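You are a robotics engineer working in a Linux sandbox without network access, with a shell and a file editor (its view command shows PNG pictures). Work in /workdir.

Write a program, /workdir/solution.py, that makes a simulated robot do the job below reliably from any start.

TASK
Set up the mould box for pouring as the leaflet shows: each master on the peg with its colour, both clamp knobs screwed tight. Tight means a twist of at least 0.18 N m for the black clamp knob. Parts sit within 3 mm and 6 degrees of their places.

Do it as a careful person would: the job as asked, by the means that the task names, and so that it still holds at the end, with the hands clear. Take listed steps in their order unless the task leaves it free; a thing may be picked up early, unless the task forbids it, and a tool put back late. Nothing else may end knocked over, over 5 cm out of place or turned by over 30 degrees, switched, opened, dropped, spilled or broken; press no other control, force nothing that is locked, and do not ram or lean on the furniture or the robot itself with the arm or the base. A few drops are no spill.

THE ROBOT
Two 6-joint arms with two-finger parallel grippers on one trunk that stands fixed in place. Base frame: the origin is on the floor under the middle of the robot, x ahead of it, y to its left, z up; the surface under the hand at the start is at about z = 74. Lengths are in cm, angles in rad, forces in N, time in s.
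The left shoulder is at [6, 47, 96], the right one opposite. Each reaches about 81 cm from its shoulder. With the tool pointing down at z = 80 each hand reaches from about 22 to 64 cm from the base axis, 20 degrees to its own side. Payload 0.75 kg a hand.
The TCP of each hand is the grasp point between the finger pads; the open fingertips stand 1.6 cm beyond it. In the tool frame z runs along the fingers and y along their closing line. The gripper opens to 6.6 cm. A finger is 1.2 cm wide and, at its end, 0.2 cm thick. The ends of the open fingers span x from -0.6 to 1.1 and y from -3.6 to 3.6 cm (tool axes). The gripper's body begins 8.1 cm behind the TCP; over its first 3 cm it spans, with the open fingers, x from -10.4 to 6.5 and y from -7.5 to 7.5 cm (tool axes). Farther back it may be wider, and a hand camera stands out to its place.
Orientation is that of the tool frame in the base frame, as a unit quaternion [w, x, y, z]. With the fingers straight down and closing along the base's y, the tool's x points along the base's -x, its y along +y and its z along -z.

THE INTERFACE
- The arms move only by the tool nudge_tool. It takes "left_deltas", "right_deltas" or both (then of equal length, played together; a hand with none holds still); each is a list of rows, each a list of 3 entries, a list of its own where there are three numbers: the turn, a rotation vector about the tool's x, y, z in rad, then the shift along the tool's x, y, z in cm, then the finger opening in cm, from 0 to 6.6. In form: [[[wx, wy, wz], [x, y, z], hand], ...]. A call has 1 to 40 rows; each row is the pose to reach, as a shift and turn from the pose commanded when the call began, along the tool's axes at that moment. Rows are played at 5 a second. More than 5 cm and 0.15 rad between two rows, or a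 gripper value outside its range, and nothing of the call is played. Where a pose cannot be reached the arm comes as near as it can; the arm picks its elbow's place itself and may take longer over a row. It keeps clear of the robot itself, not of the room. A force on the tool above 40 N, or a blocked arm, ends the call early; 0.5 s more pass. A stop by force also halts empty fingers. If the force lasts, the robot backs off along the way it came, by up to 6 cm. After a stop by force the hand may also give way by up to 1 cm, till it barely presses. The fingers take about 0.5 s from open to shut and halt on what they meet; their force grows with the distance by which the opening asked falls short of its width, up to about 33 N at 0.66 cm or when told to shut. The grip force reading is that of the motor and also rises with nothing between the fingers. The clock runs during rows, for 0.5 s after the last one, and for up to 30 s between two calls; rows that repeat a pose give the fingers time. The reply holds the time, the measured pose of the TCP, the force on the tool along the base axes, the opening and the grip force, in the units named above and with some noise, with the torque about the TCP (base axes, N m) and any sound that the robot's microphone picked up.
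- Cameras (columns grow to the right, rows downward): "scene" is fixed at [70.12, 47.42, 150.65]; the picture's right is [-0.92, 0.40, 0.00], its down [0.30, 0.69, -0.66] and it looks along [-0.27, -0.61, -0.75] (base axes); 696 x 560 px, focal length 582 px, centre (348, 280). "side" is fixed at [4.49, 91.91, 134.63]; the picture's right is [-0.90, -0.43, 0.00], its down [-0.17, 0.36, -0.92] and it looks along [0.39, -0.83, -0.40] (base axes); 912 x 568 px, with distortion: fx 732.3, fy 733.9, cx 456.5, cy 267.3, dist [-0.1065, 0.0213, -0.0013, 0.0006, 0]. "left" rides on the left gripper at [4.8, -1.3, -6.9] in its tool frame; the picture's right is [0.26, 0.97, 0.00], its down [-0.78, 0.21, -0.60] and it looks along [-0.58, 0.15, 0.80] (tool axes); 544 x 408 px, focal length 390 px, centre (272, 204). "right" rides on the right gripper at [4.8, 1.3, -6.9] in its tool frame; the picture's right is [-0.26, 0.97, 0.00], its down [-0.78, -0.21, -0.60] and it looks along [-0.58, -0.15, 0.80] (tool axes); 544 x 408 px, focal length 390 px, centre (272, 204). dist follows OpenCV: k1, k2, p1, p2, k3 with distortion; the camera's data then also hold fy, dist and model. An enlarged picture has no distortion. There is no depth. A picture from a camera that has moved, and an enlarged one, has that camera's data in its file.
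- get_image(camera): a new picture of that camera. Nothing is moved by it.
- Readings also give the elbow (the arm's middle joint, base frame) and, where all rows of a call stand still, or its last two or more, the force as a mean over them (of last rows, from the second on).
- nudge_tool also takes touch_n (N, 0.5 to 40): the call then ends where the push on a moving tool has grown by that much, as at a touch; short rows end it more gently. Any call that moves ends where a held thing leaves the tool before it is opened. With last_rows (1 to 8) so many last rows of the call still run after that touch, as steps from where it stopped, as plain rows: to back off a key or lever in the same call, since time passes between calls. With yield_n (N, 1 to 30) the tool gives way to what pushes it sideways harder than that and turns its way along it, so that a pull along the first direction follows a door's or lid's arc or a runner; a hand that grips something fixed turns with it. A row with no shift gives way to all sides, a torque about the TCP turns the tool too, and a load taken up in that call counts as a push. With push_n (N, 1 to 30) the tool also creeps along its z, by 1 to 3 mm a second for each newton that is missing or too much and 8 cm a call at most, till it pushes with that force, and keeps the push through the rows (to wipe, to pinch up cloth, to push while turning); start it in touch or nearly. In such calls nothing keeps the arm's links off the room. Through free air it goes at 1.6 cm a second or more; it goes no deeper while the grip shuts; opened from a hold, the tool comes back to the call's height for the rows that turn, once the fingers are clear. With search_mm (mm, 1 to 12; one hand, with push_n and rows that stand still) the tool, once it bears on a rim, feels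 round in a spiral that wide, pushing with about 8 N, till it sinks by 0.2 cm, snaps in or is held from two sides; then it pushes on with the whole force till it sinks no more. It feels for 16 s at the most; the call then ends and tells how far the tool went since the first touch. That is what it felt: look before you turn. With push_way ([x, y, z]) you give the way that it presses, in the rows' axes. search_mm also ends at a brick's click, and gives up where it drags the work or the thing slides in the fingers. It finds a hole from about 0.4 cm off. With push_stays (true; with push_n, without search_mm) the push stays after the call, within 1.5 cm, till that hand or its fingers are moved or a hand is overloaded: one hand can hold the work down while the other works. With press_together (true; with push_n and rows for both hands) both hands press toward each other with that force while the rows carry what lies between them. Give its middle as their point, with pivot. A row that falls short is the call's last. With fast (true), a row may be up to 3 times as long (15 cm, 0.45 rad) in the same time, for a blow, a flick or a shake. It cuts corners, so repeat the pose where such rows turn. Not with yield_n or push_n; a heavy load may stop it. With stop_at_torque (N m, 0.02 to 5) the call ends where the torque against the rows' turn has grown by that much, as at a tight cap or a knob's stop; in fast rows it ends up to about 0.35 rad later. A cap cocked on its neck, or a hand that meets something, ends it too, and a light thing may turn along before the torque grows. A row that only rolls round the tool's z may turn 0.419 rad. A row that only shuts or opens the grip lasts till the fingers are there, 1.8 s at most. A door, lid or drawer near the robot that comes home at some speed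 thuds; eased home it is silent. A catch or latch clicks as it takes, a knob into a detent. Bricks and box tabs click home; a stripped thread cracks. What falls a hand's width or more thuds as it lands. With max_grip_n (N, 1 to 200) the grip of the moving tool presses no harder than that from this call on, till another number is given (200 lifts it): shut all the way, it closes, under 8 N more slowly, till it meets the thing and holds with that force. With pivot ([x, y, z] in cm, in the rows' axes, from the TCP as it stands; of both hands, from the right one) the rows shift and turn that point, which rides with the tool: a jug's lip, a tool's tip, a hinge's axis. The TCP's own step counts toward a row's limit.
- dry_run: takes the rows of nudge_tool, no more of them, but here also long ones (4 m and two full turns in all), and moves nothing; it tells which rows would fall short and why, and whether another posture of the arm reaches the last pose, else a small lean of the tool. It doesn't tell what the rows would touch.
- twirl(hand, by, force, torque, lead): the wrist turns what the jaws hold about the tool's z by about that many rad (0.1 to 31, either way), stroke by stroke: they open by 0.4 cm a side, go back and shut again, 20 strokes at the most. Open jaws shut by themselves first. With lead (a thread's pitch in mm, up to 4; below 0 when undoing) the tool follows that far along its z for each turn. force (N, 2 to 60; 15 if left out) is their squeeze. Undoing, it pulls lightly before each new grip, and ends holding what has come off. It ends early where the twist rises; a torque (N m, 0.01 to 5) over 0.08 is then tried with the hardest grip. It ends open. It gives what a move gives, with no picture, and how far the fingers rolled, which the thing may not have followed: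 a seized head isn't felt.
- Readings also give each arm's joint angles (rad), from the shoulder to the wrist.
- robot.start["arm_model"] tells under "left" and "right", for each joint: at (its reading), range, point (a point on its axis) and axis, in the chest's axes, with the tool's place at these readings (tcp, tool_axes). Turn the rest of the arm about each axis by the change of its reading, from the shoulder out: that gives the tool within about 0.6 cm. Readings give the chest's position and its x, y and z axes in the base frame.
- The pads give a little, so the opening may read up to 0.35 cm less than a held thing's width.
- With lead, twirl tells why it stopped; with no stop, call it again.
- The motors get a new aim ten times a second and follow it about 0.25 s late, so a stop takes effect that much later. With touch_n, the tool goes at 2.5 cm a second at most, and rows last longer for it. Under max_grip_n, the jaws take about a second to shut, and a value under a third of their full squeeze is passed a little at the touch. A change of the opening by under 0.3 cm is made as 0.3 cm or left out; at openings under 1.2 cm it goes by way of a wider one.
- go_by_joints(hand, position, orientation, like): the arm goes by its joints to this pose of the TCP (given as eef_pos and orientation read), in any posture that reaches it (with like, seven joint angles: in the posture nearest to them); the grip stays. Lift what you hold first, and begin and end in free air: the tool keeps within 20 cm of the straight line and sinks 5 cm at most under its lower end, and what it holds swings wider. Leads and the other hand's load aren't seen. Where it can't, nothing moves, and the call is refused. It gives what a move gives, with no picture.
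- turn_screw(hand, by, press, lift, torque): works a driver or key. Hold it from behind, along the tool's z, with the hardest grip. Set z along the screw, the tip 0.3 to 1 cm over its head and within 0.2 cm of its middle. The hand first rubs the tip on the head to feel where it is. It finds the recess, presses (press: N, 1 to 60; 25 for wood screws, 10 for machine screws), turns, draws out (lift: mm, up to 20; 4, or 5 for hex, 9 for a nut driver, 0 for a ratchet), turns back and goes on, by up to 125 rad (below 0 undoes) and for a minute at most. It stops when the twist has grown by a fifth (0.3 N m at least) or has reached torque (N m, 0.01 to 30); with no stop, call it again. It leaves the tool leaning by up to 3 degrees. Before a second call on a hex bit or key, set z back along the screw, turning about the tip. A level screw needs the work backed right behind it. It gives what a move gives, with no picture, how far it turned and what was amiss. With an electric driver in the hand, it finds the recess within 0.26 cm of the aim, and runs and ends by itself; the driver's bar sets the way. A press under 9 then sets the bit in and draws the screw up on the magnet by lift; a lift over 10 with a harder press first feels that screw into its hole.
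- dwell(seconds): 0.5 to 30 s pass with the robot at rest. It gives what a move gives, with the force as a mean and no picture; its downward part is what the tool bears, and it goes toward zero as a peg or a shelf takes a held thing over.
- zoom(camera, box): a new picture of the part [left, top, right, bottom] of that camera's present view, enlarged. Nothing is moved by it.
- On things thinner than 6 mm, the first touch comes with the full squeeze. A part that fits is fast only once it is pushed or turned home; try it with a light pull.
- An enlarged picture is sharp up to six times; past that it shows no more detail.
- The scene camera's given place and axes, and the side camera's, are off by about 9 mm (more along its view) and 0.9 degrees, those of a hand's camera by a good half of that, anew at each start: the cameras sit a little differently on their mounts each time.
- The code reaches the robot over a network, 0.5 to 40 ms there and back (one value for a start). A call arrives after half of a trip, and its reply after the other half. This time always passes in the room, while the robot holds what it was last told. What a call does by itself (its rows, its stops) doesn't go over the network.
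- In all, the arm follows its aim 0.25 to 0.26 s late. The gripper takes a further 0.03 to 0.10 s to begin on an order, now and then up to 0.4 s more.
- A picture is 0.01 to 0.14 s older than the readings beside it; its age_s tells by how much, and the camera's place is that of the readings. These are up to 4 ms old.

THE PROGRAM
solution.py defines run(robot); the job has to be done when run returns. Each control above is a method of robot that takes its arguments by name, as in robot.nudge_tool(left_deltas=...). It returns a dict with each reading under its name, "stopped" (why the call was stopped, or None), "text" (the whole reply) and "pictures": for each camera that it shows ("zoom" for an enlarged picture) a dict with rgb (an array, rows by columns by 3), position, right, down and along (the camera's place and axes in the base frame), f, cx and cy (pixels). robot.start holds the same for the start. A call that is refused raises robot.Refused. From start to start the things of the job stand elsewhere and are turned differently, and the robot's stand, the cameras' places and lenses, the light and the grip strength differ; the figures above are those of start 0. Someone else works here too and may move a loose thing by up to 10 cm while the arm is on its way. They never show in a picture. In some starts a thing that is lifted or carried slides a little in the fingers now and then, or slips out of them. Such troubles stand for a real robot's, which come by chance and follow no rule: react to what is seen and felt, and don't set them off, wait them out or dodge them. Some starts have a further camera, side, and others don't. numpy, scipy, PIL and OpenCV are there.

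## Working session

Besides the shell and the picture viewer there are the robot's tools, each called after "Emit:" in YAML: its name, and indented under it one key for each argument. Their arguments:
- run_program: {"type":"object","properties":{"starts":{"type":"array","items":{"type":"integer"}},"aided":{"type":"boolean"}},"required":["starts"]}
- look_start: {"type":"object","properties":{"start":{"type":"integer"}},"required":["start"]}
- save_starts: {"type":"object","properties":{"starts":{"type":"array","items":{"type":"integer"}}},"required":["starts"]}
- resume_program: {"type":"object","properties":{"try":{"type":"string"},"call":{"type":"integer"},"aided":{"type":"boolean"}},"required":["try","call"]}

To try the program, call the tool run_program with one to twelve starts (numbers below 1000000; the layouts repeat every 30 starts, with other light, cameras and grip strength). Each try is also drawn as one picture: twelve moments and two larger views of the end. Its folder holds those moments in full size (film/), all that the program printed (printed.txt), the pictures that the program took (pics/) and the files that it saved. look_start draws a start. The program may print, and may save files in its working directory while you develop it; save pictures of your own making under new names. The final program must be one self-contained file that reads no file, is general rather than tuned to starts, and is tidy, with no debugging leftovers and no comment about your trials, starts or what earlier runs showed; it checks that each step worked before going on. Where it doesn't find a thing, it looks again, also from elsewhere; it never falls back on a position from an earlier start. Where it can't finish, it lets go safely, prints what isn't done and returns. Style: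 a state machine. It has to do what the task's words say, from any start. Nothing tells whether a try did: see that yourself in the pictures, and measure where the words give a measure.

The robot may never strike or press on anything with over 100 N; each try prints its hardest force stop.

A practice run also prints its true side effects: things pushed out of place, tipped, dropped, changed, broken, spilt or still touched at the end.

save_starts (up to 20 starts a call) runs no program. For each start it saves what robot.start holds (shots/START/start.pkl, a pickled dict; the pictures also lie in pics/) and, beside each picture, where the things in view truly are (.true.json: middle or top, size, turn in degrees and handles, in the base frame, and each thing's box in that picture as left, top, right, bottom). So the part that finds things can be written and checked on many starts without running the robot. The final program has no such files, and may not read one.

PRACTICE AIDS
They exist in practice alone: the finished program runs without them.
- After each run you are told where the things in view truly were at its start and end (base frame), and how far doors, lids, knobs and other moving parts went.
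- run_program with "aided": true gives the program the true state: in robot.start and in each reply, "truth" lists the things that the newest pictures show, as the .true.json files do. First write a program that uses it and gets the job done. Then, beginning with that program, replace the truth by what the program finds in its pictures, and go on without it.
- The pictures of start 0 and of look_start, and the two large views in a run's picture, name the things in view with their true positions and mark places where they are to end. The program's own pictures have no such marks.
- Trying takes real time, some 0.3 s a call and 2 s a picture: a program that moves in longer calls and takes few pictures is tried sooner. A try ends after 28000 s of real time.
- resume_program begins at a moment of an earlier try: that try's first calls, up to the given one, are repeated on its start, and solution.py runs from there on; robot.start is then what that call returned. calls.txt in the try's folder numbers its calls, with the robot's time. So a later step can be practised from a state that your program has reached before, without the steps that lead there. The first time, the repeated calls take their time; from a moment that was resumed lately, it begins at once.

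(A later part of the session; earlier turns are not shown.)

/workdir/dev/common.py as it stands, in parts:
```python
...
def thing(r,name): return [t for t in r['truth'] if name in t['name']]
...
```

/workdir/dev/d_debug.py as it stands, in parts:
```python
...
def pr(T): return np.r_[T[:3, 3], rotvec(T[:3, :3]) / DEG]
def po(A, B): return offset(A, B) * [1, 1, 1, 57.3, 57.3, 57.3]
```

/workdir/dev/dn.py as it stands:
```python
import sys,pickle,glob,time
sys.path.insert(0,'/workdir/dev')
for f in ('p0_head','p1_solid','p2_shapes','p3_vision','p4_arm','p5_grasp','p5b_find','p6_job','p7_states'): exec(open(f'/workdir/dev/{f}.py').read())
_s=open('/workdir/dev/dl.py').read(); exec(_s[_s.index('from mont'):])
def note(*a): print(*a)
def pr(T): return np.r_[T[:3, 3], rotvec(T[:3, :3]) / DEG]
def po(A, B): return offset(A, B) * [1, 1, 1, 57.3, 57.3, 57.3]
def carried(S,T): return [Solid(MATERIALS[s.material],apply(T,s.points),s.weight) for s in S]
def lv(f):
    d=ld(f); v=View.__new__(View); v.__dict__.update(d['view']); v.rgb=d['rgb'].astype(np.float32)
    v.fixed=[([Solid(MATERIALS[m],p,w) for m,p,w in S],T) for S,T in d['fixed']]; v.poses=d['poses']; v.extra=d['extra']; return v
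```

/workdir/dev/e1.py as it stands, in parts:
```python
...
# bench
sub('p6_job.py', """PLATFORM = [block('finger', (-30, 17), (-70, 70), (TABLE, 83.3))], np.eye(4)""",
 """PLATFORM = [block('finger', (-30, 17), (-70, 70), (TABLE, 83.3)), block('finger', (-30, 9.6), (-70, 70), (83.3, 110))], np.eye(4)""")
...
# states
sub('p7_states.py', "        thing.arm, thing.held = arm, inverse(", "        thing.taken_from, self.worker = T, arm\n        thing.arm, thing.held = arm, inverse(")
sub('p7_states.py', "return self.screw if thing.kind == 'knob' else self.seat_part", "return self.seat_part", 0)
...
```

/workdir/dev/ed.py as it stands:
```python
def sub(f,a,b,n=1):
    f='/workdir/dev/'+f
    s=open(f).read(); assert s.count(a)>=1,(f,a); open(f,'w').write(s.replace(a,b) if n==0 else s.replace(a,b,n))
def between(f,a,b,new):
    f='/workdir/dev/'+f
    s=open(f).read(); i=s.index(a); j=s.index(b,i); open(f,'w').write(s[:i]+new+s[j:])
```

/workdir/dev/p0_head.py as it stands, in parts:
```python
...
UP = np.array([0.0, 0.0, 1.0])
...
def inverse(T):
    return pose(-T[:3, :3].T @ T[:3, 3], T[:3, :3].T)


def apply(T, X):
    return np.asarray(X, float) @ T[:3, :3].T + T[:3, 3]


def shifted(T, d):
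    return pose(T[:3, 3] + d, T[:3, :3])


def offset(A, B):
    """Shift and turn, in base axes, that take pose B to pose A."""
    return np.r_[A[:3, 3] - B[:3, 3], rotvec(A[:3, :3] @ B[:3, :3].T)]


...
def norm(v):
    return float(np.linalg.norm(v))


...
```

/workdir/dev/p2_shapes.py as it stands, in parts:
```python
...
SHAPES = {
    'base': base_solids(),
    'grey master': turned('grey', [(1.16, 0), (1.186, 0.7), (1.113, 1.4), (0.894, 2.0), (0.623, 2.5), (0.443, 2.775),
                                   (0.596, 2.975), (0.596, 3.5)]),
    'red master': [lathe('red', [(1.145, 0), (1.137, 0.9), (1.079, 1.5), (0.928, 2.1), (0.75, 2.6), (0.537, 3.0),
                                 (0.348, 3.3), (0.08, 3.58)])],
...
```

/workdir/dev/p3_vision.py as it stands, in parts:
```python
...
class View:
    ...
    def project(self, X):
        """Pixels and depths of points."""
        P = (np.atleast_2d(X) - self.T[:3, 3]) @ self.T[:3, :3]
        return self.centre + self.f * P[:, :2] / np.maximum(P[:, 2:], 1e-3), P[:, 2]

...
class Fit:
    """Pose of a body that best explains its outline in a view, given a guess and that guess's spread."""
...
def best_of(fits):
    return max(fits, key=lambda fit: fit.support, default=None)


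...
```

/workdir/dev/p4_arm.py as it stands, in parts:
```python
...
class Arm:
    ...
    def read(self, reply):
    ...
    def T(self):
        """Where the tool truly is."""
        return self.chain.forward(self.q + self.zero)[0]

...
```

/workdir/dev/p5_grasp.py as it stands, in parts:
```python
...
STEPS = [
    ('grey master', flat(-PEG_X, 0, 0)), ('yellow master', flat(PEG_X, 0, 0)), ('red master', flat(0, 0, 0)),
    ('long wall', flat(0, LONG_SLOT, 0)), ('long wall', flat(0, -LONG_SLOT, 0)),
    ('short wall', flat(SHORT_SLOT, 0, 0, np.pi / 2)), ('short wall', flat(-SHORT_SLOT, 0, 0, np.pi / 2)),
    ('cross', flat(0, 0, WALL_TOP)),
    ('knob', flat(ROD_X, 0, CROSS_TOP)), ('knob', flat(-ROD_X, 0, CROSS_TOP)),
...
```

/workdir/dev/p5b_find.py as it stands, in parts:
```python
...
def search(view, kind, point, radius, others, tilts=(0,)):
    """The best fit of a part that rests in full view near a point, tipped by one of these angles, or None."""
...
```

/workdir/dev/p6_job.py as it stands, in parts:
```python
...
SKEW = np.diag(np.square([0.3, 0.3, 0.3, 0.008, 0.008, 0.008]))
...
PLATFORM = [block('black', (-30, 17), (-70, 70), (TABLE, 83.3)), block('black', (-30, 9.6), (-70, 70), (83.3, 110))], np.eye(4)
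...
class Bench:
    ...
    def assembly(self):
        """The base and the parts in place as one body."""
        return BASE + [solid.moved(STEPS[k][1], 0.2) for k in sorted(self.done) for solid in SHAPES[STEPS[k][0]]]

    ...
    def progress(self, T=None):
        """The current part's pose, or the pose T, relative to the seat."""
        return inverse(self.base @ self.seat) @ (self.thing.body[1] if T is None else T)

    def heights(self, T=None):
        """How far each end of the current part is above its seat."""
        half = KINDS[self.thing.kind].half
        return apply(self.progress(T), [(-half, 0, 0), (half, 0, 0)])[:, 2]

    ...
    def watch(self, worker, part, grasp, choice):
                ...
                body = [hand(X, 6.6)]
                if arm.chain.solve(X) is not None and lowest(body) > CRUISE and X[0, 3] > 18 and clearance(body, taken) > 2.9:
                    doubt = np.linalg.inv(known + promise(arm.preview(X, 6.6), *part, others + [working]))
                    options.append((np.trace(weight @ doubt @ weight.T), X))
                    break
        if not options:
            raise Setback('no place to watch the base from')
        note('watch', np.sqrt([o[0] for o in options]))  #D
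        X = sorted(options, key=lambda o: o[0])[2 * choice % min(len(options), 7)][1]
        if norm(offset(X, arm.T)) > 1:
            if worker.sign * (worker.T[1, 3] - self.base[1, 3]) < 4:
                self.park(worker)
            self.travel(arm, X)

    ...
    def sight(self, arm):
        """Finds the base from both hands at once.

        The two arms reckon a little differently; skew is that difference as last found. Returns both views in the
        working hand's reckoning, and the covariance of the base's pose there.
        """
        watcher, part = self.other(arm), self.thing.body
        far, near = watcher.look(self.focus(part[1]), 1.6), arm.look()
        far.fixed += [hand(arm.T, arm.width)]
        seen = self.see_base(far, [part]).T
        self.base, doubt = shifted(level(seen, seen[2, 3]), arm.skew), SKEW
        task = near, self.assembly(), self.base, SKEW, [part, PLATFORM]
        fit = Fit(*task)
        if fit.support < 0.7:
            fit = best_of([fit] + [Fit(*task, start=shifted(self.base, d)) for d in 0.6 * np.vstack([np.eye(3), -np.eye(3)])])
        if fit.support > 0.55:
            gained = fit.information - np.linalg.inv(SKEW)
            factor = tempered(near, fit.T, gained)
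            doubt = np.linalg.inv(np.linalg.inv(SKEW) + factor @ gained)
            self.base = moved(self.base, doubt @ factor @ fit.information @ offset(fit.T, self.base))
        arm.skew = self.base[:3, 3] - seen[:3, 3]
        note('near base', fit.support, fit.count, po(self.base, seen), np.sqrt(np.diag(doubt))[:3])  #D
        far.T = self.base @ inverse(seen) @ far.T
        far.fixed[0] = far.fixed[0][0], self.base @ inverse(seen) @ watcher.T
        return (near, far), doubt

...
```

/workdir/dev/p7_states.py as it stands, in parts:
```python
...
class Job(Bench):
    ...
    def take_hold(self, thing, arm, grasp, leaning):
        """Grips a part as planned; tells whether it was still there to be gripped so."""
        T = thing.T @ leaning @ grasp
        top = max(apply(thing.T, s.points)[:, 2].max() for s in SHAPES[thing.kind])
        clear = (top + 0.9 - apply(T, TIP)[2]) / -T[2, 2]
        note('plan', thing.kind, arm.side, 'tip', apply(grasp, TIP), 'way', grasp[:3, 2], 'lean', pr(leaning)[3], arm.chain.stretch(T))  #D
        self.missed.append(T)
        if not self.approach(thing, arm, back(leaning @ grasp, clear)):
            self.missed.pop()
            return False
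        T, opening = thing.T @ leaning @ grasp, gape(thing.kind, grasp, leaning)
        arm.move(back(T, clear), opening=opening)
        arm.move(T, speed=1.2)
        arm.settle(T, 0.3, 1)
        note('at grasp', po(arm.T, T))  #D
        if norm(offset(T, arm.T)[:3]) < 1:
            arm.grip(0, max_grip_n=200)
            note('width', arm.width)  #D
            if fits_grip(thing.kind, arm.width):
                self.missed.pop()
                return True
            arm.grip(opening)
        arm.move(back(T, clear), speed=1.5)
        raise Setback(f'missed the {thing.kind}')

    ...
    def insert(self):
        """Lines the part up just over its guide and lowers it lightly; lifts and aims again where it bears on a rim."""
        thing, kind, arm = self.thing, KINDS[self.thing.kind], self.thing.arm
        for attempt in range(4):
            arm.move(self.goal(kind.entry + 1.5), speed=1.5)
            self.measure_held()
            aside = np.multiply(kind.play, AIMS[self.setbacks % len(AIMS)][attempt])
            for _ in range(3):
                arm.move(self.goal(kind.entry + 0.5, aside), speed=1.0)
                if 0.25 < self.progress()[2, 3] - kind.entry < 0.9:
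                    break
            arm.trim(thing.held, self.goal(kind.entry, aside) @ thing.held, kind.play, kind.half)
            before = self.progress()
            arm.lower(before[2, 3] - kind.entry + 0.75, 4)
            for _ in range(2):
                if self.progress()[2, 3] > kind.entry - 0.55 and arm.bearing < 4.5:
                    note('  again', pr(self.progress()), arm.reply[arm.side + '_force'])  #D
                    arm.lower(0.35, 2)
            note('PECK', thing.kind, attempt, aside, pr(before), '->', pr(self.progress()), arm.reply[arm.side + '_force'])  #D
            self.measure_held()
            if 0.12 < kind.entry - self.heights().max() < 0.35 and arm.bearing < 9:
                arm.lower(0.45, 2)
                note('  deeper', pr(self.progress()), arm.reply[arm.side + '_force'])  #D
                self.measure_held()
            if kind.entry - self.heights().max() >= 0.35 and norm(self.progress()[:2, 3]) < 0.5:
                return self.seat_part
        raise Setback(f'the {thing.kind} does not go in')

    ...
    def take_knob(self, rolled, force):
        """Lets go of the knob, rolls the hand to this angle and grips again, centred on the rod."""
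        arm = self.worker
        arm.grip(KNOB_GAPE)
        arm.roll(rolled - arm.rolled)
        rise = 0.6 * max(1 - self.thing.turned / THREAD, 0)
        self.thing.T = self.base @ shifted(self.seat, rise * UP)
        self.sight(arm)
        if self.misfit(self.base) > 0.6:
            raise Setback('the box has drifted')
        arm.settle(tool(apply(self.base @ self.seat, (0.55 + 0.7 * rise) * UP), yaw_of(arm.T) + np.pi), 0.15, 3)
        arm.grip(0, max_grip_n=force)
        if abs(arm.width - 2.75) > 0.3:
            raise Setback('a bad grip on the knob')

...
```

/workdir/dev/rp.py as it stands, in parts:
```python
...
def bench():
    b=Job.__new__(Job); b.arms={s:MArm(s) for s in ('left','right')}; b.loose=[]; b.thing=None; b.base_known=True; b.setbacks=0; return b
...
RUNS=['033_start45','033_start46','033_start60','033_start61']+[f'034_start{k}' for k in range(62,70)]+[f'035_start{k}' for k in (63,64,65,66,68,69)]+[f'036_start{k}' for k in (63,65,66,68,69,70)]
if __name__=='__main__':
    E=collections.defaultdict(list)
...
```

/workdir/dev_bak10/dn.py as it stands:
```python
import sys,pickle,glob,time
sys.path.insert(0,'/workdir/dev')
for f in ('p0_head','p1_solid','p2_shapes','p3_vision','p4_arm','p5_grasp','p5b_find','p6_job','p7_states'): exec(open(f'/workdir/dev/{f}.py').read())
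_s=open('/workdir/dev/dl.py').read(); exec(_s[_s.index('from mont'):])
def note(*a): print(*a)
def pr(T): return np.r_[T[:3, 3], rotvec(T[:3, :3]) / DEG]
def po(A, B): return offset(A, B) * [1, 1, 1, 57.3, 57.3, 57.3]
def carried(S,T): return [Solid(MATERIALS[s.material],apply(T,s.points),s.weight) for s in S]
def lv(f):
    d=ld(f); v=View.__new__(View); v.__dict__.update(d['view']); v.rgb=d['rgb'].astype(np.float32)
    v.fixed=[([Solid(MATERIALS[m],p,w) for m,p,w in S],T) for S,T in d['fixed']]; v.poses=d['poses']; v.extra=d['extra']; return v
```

View /workdir/pics/a.png

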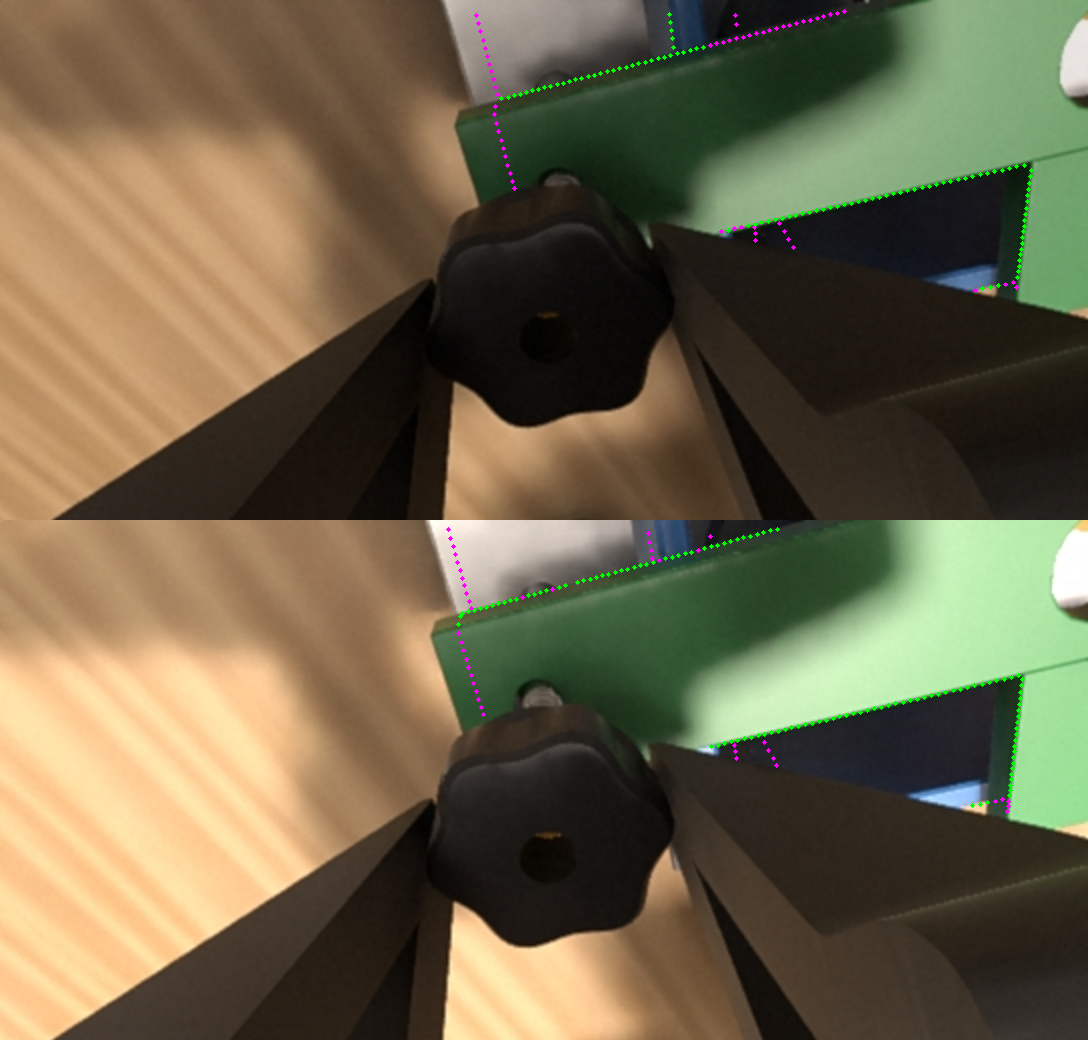

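```bash
cd /workdir/dev; sed -i "s/^if __name__=='__main__':/if __name__=='__main__' and sys.argv[0].endswith('rp.py'):/" rp.py; cat > n1.py <<'E'
exec(open('/workdir/dev/rp.py').read())
d='/workdir/runs/047_start87/'
ims=[]
for n in (179,185):
    near=lv(d+f'v{n}_near.pkl')
    b=bench(); B=near.poses[1]; b.done=set(range(len(near.poses)-2)); b.base=B
    kind,guess,armT=near.extra
    part=(SHAPES['knob'],near.poses[0])
    A=b.assembly()
    res=[]
    for dd in itertools.product((-1.2,0,1.2),repeat=3):
        f=Fit(near,A,shifted(B,dd),SKEW*4,[part,PLATFORM],reaches=(40,20,10,5,3,3)); res.append(f)
    res.sort(key=lambda f:-f.support)
    for f in res[:3]+res[10:11]: print(n,round(f.support,2),f.count,po(f.T,B),pr(inverse(f.T@STEPS[9][1])@near.poses[0]))
    f=res[0]
    im=np.clip(near.rgb,0,255).astype(np.uint8)[:,:,::-1].copy(); im=cv2.resize(im,None,fx=2,fy=2)
    u=near.project(apply(f.T,f.points))[0]
    for p,h in zip(u,f.hits): cv2.circle(im,tuple(np.round(p*2+0.5).astype(int)),2,(0,255,0) if h else (255,0,255),-1)
    ims.append(im[:400])
cv2.imwrite('/workdir/pics/a.png',np.vstack(ims))
E
python3 n1.py; cd ..; ./l 047_start87 | grep -E "near base|== pick|mount|zero" | tail -48 | head -40 | cut -c1-100
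```

```text
179 0.82 163 [ 0.81 -0.44  0.57 -0.33  0.29  0.53] [ -0.16   0.03   2.75  -0.35   0.48 -59.49]
179 0.82 159 [ 0.82 -0.41  0.56 -0.08  0.18  0.5 ] [ -0.16   0.02   2.76  -0.09   0.6  -59.46]
179 0.81 154 [ 0.7  -0.55  0.92  0.33  0.05  1.34] [ -0.24  -0.09   2.39   0.3    0.82 -60.29]
179 0.49 162 [ 0.34  0.14 -0.13  0.22 -0.32  0.34] [ -0.86   0.29   3.38   0.5    0.48 -59.29]
185 0.81 158 [ 0.33 -0.64  1.03  0.22  0.4   0.59] [  0.01  -0.4    2.06  -0.39   0.59 -60.57]
185 0.8 160 [ 0.34 -0.63  1.03  0.33  0.34  0.58] [  0.01  -0.4    2.06  -0.26   0.63 -60.56]
185 0.8 158 [ 0.32 -0.66  1.03  0.09  0.41  0.61] [  0.01  -0.39   2.06  -0.48   0.49 -60.59]
185 0.47 164 [-0.04  0.08 -0.05  0.37 -0.02 -0.37] [ -0.6   -0.01   3.1    0.05   0.4  -59.6 ]
 455.1 near base 0.784 313 [0.06 -0.11 0.17 -0.27 0.36 0.04] [0.06 0.04 0.16]
 458.4 near base 0.855 328 [0.06 -0.13 0.17 -0.41 0.32 0.11] [0.06 0.04 0.14]
 461.7 near base 0.806 345 [0.08 -0.15 0.13 -0.17 0.44 0.11] [0.06 0.04 0.18]
 461.7 == pick call 376 cpu 94 v136
 484.7 near base 0.764 190 [-0.05 0.11 0.03 0.41 0.04 0.19] [0.04 0.07 0.17]
 491.9 near base 0.794 267 [-0.07 0.14 0.02 0.44 -0.24 0.22] [0.03 0.07 0.15]
 495.2 near base 0.782 273 [-0.08 0.16 0.03 0.28 -0.2 0.27] [0.04 0.07 0.15]
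 498.3 near base 0.801 432 [-0.06 0.16 0.05 0.31 -0.09 0.29] [0.03 0.06 0.17]
 498.3 == pick call 413 cpu 100 v151
 520.6 near base 0.823 550 [-0.31 0.15 -0.08 -0.08 0.29 0.12] [0.11 0.06 0.16]
 529.1 near base 0.781 485 [-0.48 0.23 -0.13 -0.01 0.61 -0.08] [0.11 0.07 0.15]
 539.0 near base 0.799 306 [-0.52 0.24 -0.32 0.7 0.59 0.04] [0.07 0.09 0.18]
 565.7 near base 0.837 291 [-0.57 0.19 -0.46 0.73 0.71 0.01] [0.06 0.09 0.17]
 588.2 near base 0.867 273 [-0.58 0.16 -0.52 0.76 0.8 0.04] [0.07 0.09 0.17]
 611.9 near base 0.815 262 [-0.6 0.19 -0.56 0.71 0.91 -0.03] [0.07 0.09 0.18]
 634.6 near base 0.863 262 [-0.59 0.19 -0.59 0.73 0.96 -0.03] [0.07 0.09 0.18]
 661.5 near base 0.858 274 [-0.61 0.21 -0.58 0.79 0.95 -0.01] [0.07 0.09 0.17]
 676.9 STOPPED nudge_tool stopped in row 26 (right hand): the torque grew by the amount asked; the c
 678.7 near base 0.717 422 [-0.5 0.3 -0.35 0.47 0.98 -0.01] [0.11 0.03 0.15]
 694.4 near base 0.835 304 [-0.62 0.3 -0.49 0.88 1.16 -0.1] [0.07 0.08 0.17]
 712.5 near base 0.832 285 [-0.61 0.34 -0.54 0.89 1.09 -0.04] [0.07 0.08 0.18]
 721.4 STOPPED nudge_tool stopped in row 10 (right hand): the torque grew by the amount asked; the c
 724.1 near base 0.835 361 [-0.48 0.32 -0.33 0.74 0.77 0.13] [0.1 0.04 0.15]
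 744.1 near base 0.88 374 [-0.5 0.32 -0.35 0.87 0.96 -0.16] [0.06 0.06 0.17]
 761.6 near base 0.746 245 [-0.52 0.26 -0.35 0.93 0.89 -0.05] [0.08 0.08 0.17]
 772.0 near base 0.819 227 [-0.57 0.34 -0.52 0.84 0.89 0.04] [0.08 0.09 0.22]
 772.0 == pick call 612 cpu 137 v175
 798.8 near base 0.524 158 [-0.58 0.35 -0.46 0.06 -0.32 -0.] [0.3 0.3 0.3]
 837.7 near base 0.501 166 [-0.58 0.35 -0.46 -0.11 0.04 -0.] [0.3 0.3 0.3]
 848.5 near base 0.606 172 [-0.61 0.11 0.19 -0.11 -0.13 0.01] [0.09 0.1 0.2]
 859.8 near base 0.81 506 [-0.05 0.21 0.14 0.38 -0.28 -0.16] [0.12 0.03 0.16]
 890.4 near base 0.816 284 [-0.15 -0.09 0.18 0.32 0.11 0.04] [0.07 0.08 0.2]
 909.3 near base 0.812 359 [-0.17 -0.1 0.15 -0.03 0.12 -0.07] [0.08 0.08 0.18]
 929.3 near base 0.811 265 [-0.13 -0.12 0.21 0.33 0.08 0.1] [0.07 0.08 0.2]
 956.6 == pick call 706 cpu 175 v204
 979.4 == pick call 717 cpu 180 v209
1003.5 == pick call 728 cpu 187 v214
1096.7 == pick call 781 cpu 214 v240
1118.7 == pick call 793 cpu 221 v245
1213.5 == pick call 846 cpu 249 v271
```

View /workdir/pics/a.png

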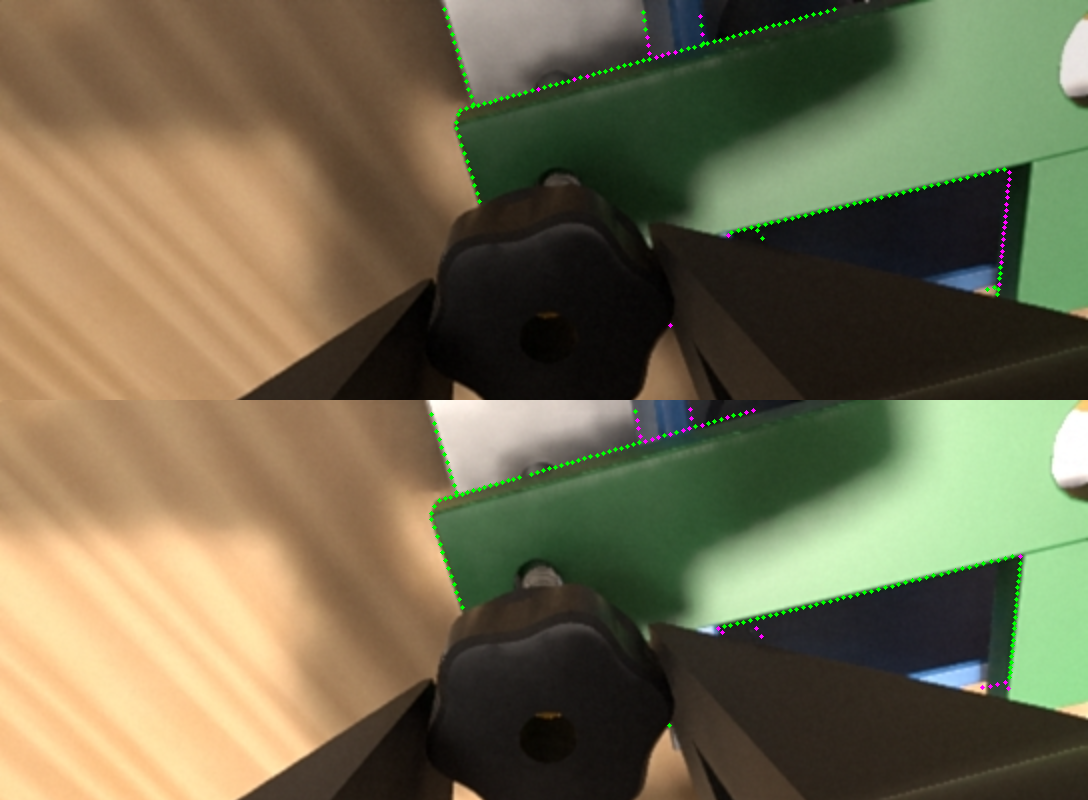

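```bash
cd /workdir; cat > dev/n2.py <<'E'
import glob,re,sys,collections
import numpy as np
np.set_printoptions(precision=2,suppress=True,linewidth=200)
def nums(s): return list(map(float,re.findall(r'-?\d+\.?\d*(?:e-?\d+)?',s)))
P=[]; low=[]
for f in sorted(g for a in sys.argv[1:] for g in glob.glob(f'/workdir/runs/{a}*/log.txt')):
    last={'left':np.zeros(3),'right':np.zeros(3)}; fresh=False
    for l in open(f):
        m=re.search(r' plan (\D+) (left|right) ',l)
        if m: kind,side=m[1],m[2]
        if '== carry' in l or '== revisit' in l: fresh=True
        m=re.search(r'near base (\S+) (\d+) \[(.*?)\]',l)
        if m:
            s=np.array(nums(m[3])[:3])
            if float(m[1])<0.68: low.append((f.split('/')[-2],l.split()[0],kind,fresh,m[1],m[2],s,last[side]))
            elif fresh: P.append((kind,*last[side],*s))
            fresh=False; last[side]=s
for kinds in (('master',),('wall',),('cross',),('knob',),('cup',)):
    A=np.array([p[1:] for p in P if kinds[0] in p[0]])
    for k in (0,.5,1):
        e=np.linalg.norm(A[:,3:]-k*A[:,:3],axis=1); print(kinds[0],len(A),k,np.percentile(e,[50,90,100]),end=' | ')
    print()
for x in low: print(*x)
E
python3 dev/n2.py 036 037 047 | cut -c1-150 | head -50
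```

```text
master 55 0 [0.29 0.4  0.51] | master 55 0.5 [0.23 0.34 0.51] | master 55 1 [0.27 0.38 0.55] | 
wall 66 0 [0.27 0.39 0.57] | wall 66 0.5 [0.23 0.39 0.52] | wall 66 1 [0.3  0.5  0.81] | 
cross 16 0 [0.25 0.33 0.49] | cross 16 0.5 [0.25 0.33 0.49] | cross 16 1 [0.25 0.33 0.49] | 
knob 38 0 [0.29 0.48 0.84] | knob 38 0.5 [0.22 0.38 0.52] | knob 38 1 [0.31 0.61 0.75] | 
cup 17 0 [0.21 0.41 0.51] | cup 17 0.5 [0.23 0.34 0.41] | cup 17 1 [0.29 0.53 0.85] | 
036_start66 650.0 knob False 0.669 358 [0.11 0.08 0.1 ] [ 0.06 -0.07  0.15]
036_start66 890.2 knob False 0.64 410 [-0.18 -0.    0.24] [-0.15 -0.04  0.14]
036_start66 912.2 knob False 0.657 394 [-0.26 -0.05  0.36] [-0.18 -0.    0.24]
036_start66 933.9 knob False 0.655 399 [-0.25 -0.12  0.43] [-0.26 -0.05  0.36]
036_start66 956.9 knob False 0.631 412 [-0.23 -0.08  0.51] [-0.25 -0.12  0.43]
036_start66 1003.7 knob False 0.648 415 [-0.26 -0.07  0.6 ] [-0.24 -0.09  0.56]
036_start66 1028.6 knob False 0.661 404 [-0.3  -0.09  0.62] [-0.26 -0.07  0.6 ]
036_start66 1054.0 knob False 0.671 417 [-0.28 -0.05  0.62] [-0.3  -0.09  0.62]
036_start66 1133.9 cup False 0.641 385 [ 0.11 -0.04  0.23] [ 0.05 -0.07  0.33]
036_start66 1139.0 cup False 0.586 382 [ 0.12 -0.05  0.24] [ 0.11 -0.04  0.23]
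036_start66 1144.5 cup False 0.618 527 [ 0.15 -0.05  0.24] [ 0.12 -0.05  0.24]
036_start69 715.6 knob False 0.656 347 [-0.2  -0.11  0.2 ] [-0.2  -0.03  0.17]
036_start69 1208.6 cup False 0.655 452 [-0.25 -0.17  0.28] [-0.18 -0.19  0.27]
036_start69 1216.9 cup False 0.67 448 [-0.28 -0.22  0.27] [-0.25 -0.17  0.28]
036_start69 1222.8 cup False 0.66 487 [-0.3  -0.2   0.23] [-0.28 -0.22  0.27]
036_start69 1230.3 cup False 0.668 456 [-0.3  -0.22  0.21] [-0.3  -0.2   0.23]
036_start69 1236.3 cup False 0.638 433 [-0.33 -0.23  0.21] [-0.3  -0.22  0.21]
036_start69 1263.6 cup True 0.671 474 [-0.21 -0.1   0.3 ] [-0.33 -0.23  0.21]
036_start69 1271.6 cup False 0.59 448 [-0.15 -0.07  0.22] [-0.21 -0.1   0.3 ]
036_start69 1276.8 cup False 0.54 381 [-0.16 -0.08  0.26] [-0.15 -0.07  0.22]
036_start70 1025.0 cup False 0.664 468 [-0.17  0.01  0.23] [-0.2   0.06  0.19]
037_start71 978.8 cup True 0.679 299 [0.1  0.   0.18] [-0.08  0.2  -0.05]
037_start72 442.1 cross True 0.608 35 [-0.19 -0.    0.08] [0. 0. 0.]
037_start72 448.2 cross False 0.521 87 [-0.2   0.01  0.1 ] [-0.19 -0.    0.08]
037_start72 452.8 cross False 0.437 112 [-0.32 -0.09  0.16] [-0.2   0.01  0.1 ]
037_start72 457.7 cross False 0.534 279 [-0.32 -0.11  0.17] [-0.32 -0.09  0.16]
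037_start72 641.9 knob False 0.635 286 [-0.23 -0.17  0.63] [-0.22 -0.15  0.61]
037_start72 694.9 knob False 0.676 220 [-0.23 -0.22  0.98] [-0.23 -0.15  0.69]
037_start72 841.7 knob False 0.675 292 [-0.13 -0.12 -0.2 ] [-0.15 -0.13 -0.09]
037_start72 968.0 knob False 0.616 408 [-0.08 -0.08 -0.17] [-0.06 -0.09 -0.12]
037_start74 715.3 knob False 0.515 315 [-0.01 -0.27  0.18] [-0.01 -0.27  0.18]
037_start75 450.5 short wall True 0.66 219 [-0.05 -0.06  0.1 ] [0.09 0.1  0.17]
037_start75 1036.0 cup False 0.677 585 [-0.2  -0.02  0.3 ] [-0.28  0.02  0.28]
037_start76 1067.7 cup False 0.636 528 [ 0.28 -0.39  0.44] [ 0.27 -0.34  0.42]
047_start84 1061.2 knob False 0.571 310 [-0.11 -0.06 -0.06] [-0.16 -0.06 -0.07]
047_start84 1091.5 cup False 0.674 467 [-0.26  0.05  0.05] [-0.2   0.04  0.05]
047_start85 637.1 knob False 0.637 473 [ 0.04  0.03 -0.05] [ 0.05  0.19 -0.05]
047_start85 1202.9 cup False 0.679 411 [-0.08  0.12  0.03] [-0.07  0.12  0.02]
047_start85 1207.9 cup False 0.659 381 [-0.08  0.13  0.12] [-0.08  0.12  0.03]
047_start86 719.6 knob False 0.668 289 [0.04 0.05 0.49] [0.01 0.19 0.57]
047_start87 798.8 knob True 0.524 158 [-0.58  0.35 -0.46] [-0.57  0.34 -0.52]
047_start87 837.7 knob True 0.501 166 [-0.58  0.35 -0.46] [-0.58  0.35 -0.46]
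047_start87 848.5 knob False 0.606 172 [-0.61  0.11  0.19] [-0.58  0.35 -0.46]
047_start88 428.7 short wall True 0.679 174 [0.37 0.02 0.17] [-0.15 -0.17  0.37]
047_start89 391.3 short wall True 0.646 253 [-0.08  0.08  0.22] [-0.03 -0.29  0.22]
```

```bash
cd /workdir; for r in 047_start87 047_start88; do ./l $r | grep -B7 -A14 "SETBACK missed the long" | grep -E "plan|at grasp|width|see |SETBACK|TEXT" | cut -c1-170; echo; done; ./l 047_start88 | grep -B4 "SETBACK missed the grip" | cut -c1-170;  ./l 047_start85 | grep -A14 "has drifted" | grep -v " base [01]"| cut -c1-170
```

```text
 237.2 plan long wall left tip [0. 0. 3.] way [0. 0. -1.] lean 0.0 58.688
 242.9 see long wall 0.895 114 [-0.15 0.01 -0.03 0.07 0.4 0.04]
 247.2 see close long wall 0.655 177 [-0.05 -0.06 -0.01 0.07 -0.74 -0.15]
 250.6 at grasp [-0.36 0.23 -1.43 0.35 1.26 -0.16]
 252.1 SETBACK missed the long wall
 263.2 plan long wall left tip [0. 0. 3.] way [0. 0. -1.] lean -4.0 57.351
 266.4 see long wall 0.904 114 [0.13 0.04 0.03 -0.01 -1.43 0.17]
 272.1 see close long wall 0.853 163 [-0.06 -0.07 -0.08 -0.09 -0.08 -0.05]
 274.8 at grasp [-0.15 0.02 -0.18 -0.04 0.01 -0.12]
 275.8 width 0.38

 263.6 plan long wall left tip [0. 0. 3.] way [0. 0. -1.] lean 0.0 58.295
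 268.9 see long wall 0.897 116 [-0.04 0.11 0.01 0.04 0.16 0.13]
 274.7 see close long wall 0.673 162 [0.09 -0.03 -0.06 -0.02 0.2 0.08]
 278.2 at grasp [-0.38 0.15 -1.26 0.5 1.02 -0.2]
 279.4 SETBACK missed the long wall
 290.3 plan long wall left tip [0. 0. 3.] way [0. 0. -1.] lean -4.0 57.526
 293.2 see long wall 0.894 113 [-0.06 0.04 0.06 0.15 -1.25 -0.14]
 297.4 see close long wall 0.665 158 [-0.2 0.05 0.02 0.04 3.01 0.03]
 299.6 at grasp [-0.09 -0.21 0.01 -0.28 0.13 -0.14]
 300.5 width 0.4

 12.2 drag right [52.85 -6.27 -51.72] 20.429 tip [-5.9 -3.68 2.6] -1.0 by [-23.35 0. 0.]
 23.5 base 0.805 164 [-0.59 0.47 -0.11 -0.1 -0.59 -2.99]
 23.5 learn right [0. -0. -0.11 -0.11 -0.58 0.] chi 0.068
 28.8 handle width 0.0 [-0.07 0.73 1.37 1.19 -0.41 0.17]
 28.8 SETBACK missed the grip on the box
 637.1 SETBACK the box has drifted
 637.1 == recover call 481 cpu 114 v154
 651.0 == bring_base call 485 cpu 114 v154
 651.0 drag left [31.36 3.75 148.55] 1.017 tip [-0.08 0.07 4.94] -0.995 by [-1.36 -2.75 0.]
 657.3 learn left [0. -0. -0.04 -0.02 -0.21 0.] chi 0.05
 661.4 handle width 4.99 [-0.07 -0.17 0.04 -0.26 -0.11 -0.2]
 662.5 dragged [1.37 1.42 -0.09 1.26 0.09 0.51] [-3.4, 15.4, 5.5]
 663.7 dragged [1.07 0.42 -0.11 0.64 -0.05 2.23] [0.0, 11.6, 3.5]
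 664.8 dragged [0.85 0.11 0.02 0.51 -0.29 1.09] [0.9, 11.9, 0.8]
 670.8 learn left [0. -0. -0.02 0.19 -0.4 0.] chi 0.317
 670.8 == bring_base call 499 cpu 118 v156
 670.8 == resume call 499 cpu 118 v156
 670.8 == revisit call 499 cpu 118 v156
```

```bash
cd /workdir; awk '$0 ~ /24[7-9]\.|25[0-2]\./' runs/047_start87/calls.txt | cut -c1-260 | head; grep -h "at grasp" runs/03[67]*/log.txt runs/047*/log.txt | sed 's/[][]/ /g' | awk '{if ($6<-0.6||$6>0.5) print}' | cut -c1-100
```

```text
170 247.2 s nudge_tool
171 247.2 s get_image
172 248.6 s nudge_tool
173 249.8 s nudge_tool
174 250.6 s nudge_tool
175 252.1 s nudge_tool
862 1247.7 s nudge_tool
863 1247.8 s get_image
864 1251.8 s nudge_tool
865 1251.8 s get_image
 291.8 at grasp  -0.45  0.1  -0.9   0.3   0.7   0.22  width 0.39
 337.4 at grasp  -0.33  0.1  -1.35 -0.06  0.64 -0.1   width 0.39
 332.4 at grasp  -0.16  0.01 -0.86 -0.07  0.33 -0.44  width 0.38
 300.2 at grasp  -0.28  0.11 -0.9   0.21  0.75  0.04  width 0.39
 308.5 at grasp  -0.14  0.03 -0.78  0.18  0.58  0.2   width 0.38
 329.0 at grasp  -0.22  0.23 -0.79  0.27  0.78 -0.37  width 0.38
 338.7 at grasp  -0.12 -0.02 -0.68  0.06  0.42  0.14  width 0.39
 437.7 at grasp  -0.21  0.1  -0.82  0.25  0.46 -0.09  width 0.39
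 333.2 at grasp  -0.37  0.1  -0.7   0.42  0.98  0.04 
 250.6 at grasp  -0.36  0.23 -1.43  0.35  1.26 -0.16 
 278.2 at grasp  -0.38  0.15 -1.26  0.5   1.02 -0.2  
```

```bash
cd /workdir/dev; python3 - <<'E'
from ed import *
sub('p7_states.py', "        if norm(offset(T, arm.T)[:3]) < 1:\n", "        if offset(T, arm.T)[:3] @ T[:3, 2] < 1:\n")
sub('p7_states.py', """            if kind.entry - self.heights().max() >= 0.35 and norm(self.progress()[:2, 3]) < 0.5:
""", """            if kind.entry - self.heights().max() >= (0.35 if arm.bearing < 8 else 0.65) and norm(self.progress()[:2, 3]) < 0.5:
""")
sub('p7_states.py', """        self.thing.T = self.base @ shifted(self.seat, rise * UP)
        self.sight(arm)
""", """        self.thing.T = self.base @ shifted(self.seat, rise * UP)
        arm.skew *= 0.7
        self.sight(arm)
""")
sub('p6_job.py', """        X = sorted(options, key=lambda o: o[0])[2 * choice % min(len(options), 7)][1]
""", """        X = sorted(options, key=lambda o: o[0])[2 * choice % min(len(options), 7)][1]
        worker.skew *= 0.5
""")
sub('p6_job.py', """            fit = best_of([fit] + [Fit(*task, start=shifted(self.base, d)) for d in 0.6 * np.vstack([np.eye(3), -np.eye(3)])])
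""", """            shifts = [*(0.6 * np.vstack([np.eye(3), -np.eye(3)])), *itertools.product((-0.5, 0.5), repeat=3)]
            fits = [fit] + [Fit(*task, start=shifted(self.base, d)) for d in shifts]
            fit = max(fits, key=lambda fit: fit.support - 0.05 * norm(offset(fit.T, self.base)[:3]))
""")
sub('p6_job.py', """        The two arms reckon a little differently; skew is that difference as last found. Returns both views in the
        working hand's reckoning, and the covariance of the base's pose there.
""", """        The two arms reckon a little differently; skew is that difference as last found, and only part of it holds
        in a new posture. Returns both views in the working hand's reckoning, and the base's covariance there.
""")
E
cat > n1.py <<'E'
exec(open('/workdir/dev/rp.py').read())
d='/workdir/runs/047_start87/'
for n in (179,185):
    near=lv(d+f'v{n}_near.pkl')
    b=bench(); B=near.poses[1]; b.done=set(range(len(near.poses)-2)); b.base=B
    part=(SHAPES['knob'],near.poses[0]); A=b.assembly()
    for k in (0,0.5):
        B1=shifted(B,-k*np.array([-.58,.35,-.46])); t=time.process_time()
        task=near,A,B1,SKEW,[part,PLATFORM]; f=Fit(*task); s0=f.support
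        shifts = [*(0.6 * np.vstack([np.eye(3), -np.eye(3)])), *itertools.product((-0.5, 0.5), repeat=3)]
        fits = [f] + [Fit(*task, start=shifted(B1, d)) for d in shifts]
        f = max(fits, key=lambda fit: fit.support - 0.05 * norm(offset(fit.T, B1)[:3]))
        print(n,k,round(s0,2),round(f.support,2),po(f.T,B),pr(inverse(f.T@STEPS[9][1])@near.poses[0]),time.process_time()-t)
E
python3 n1.py
```

```text
179 0 0.52 0.53 [ 0.37 -0.05  0.21 -0.01  0.11 -0.2 ] [ -0.71   0.09   3.1    0.     0.59 -58.76] 2.609672395
179 0.5 0.65 0.81 [ 0.83 -0.38  0.51 -0.03  0.01  0.31] [ -0.18   0.01   2.77   0.07   0.51 -59.27] 2.423409191
185 0 0.5 0.81 [ 0.48 -0.46  0.63  0.16  0.24 -0.3 ] [  0.09  -0.31   2.44  -0.31   0.42 -59.67] 2.3670556199999995
185 0.5 0.8 0.8 [ 0.48 -0.47  0.66  0.14  0.28 -0.29] [  0.09  -0.31   2.42  -0.35   0.44 -59.69] 2.367617526
```

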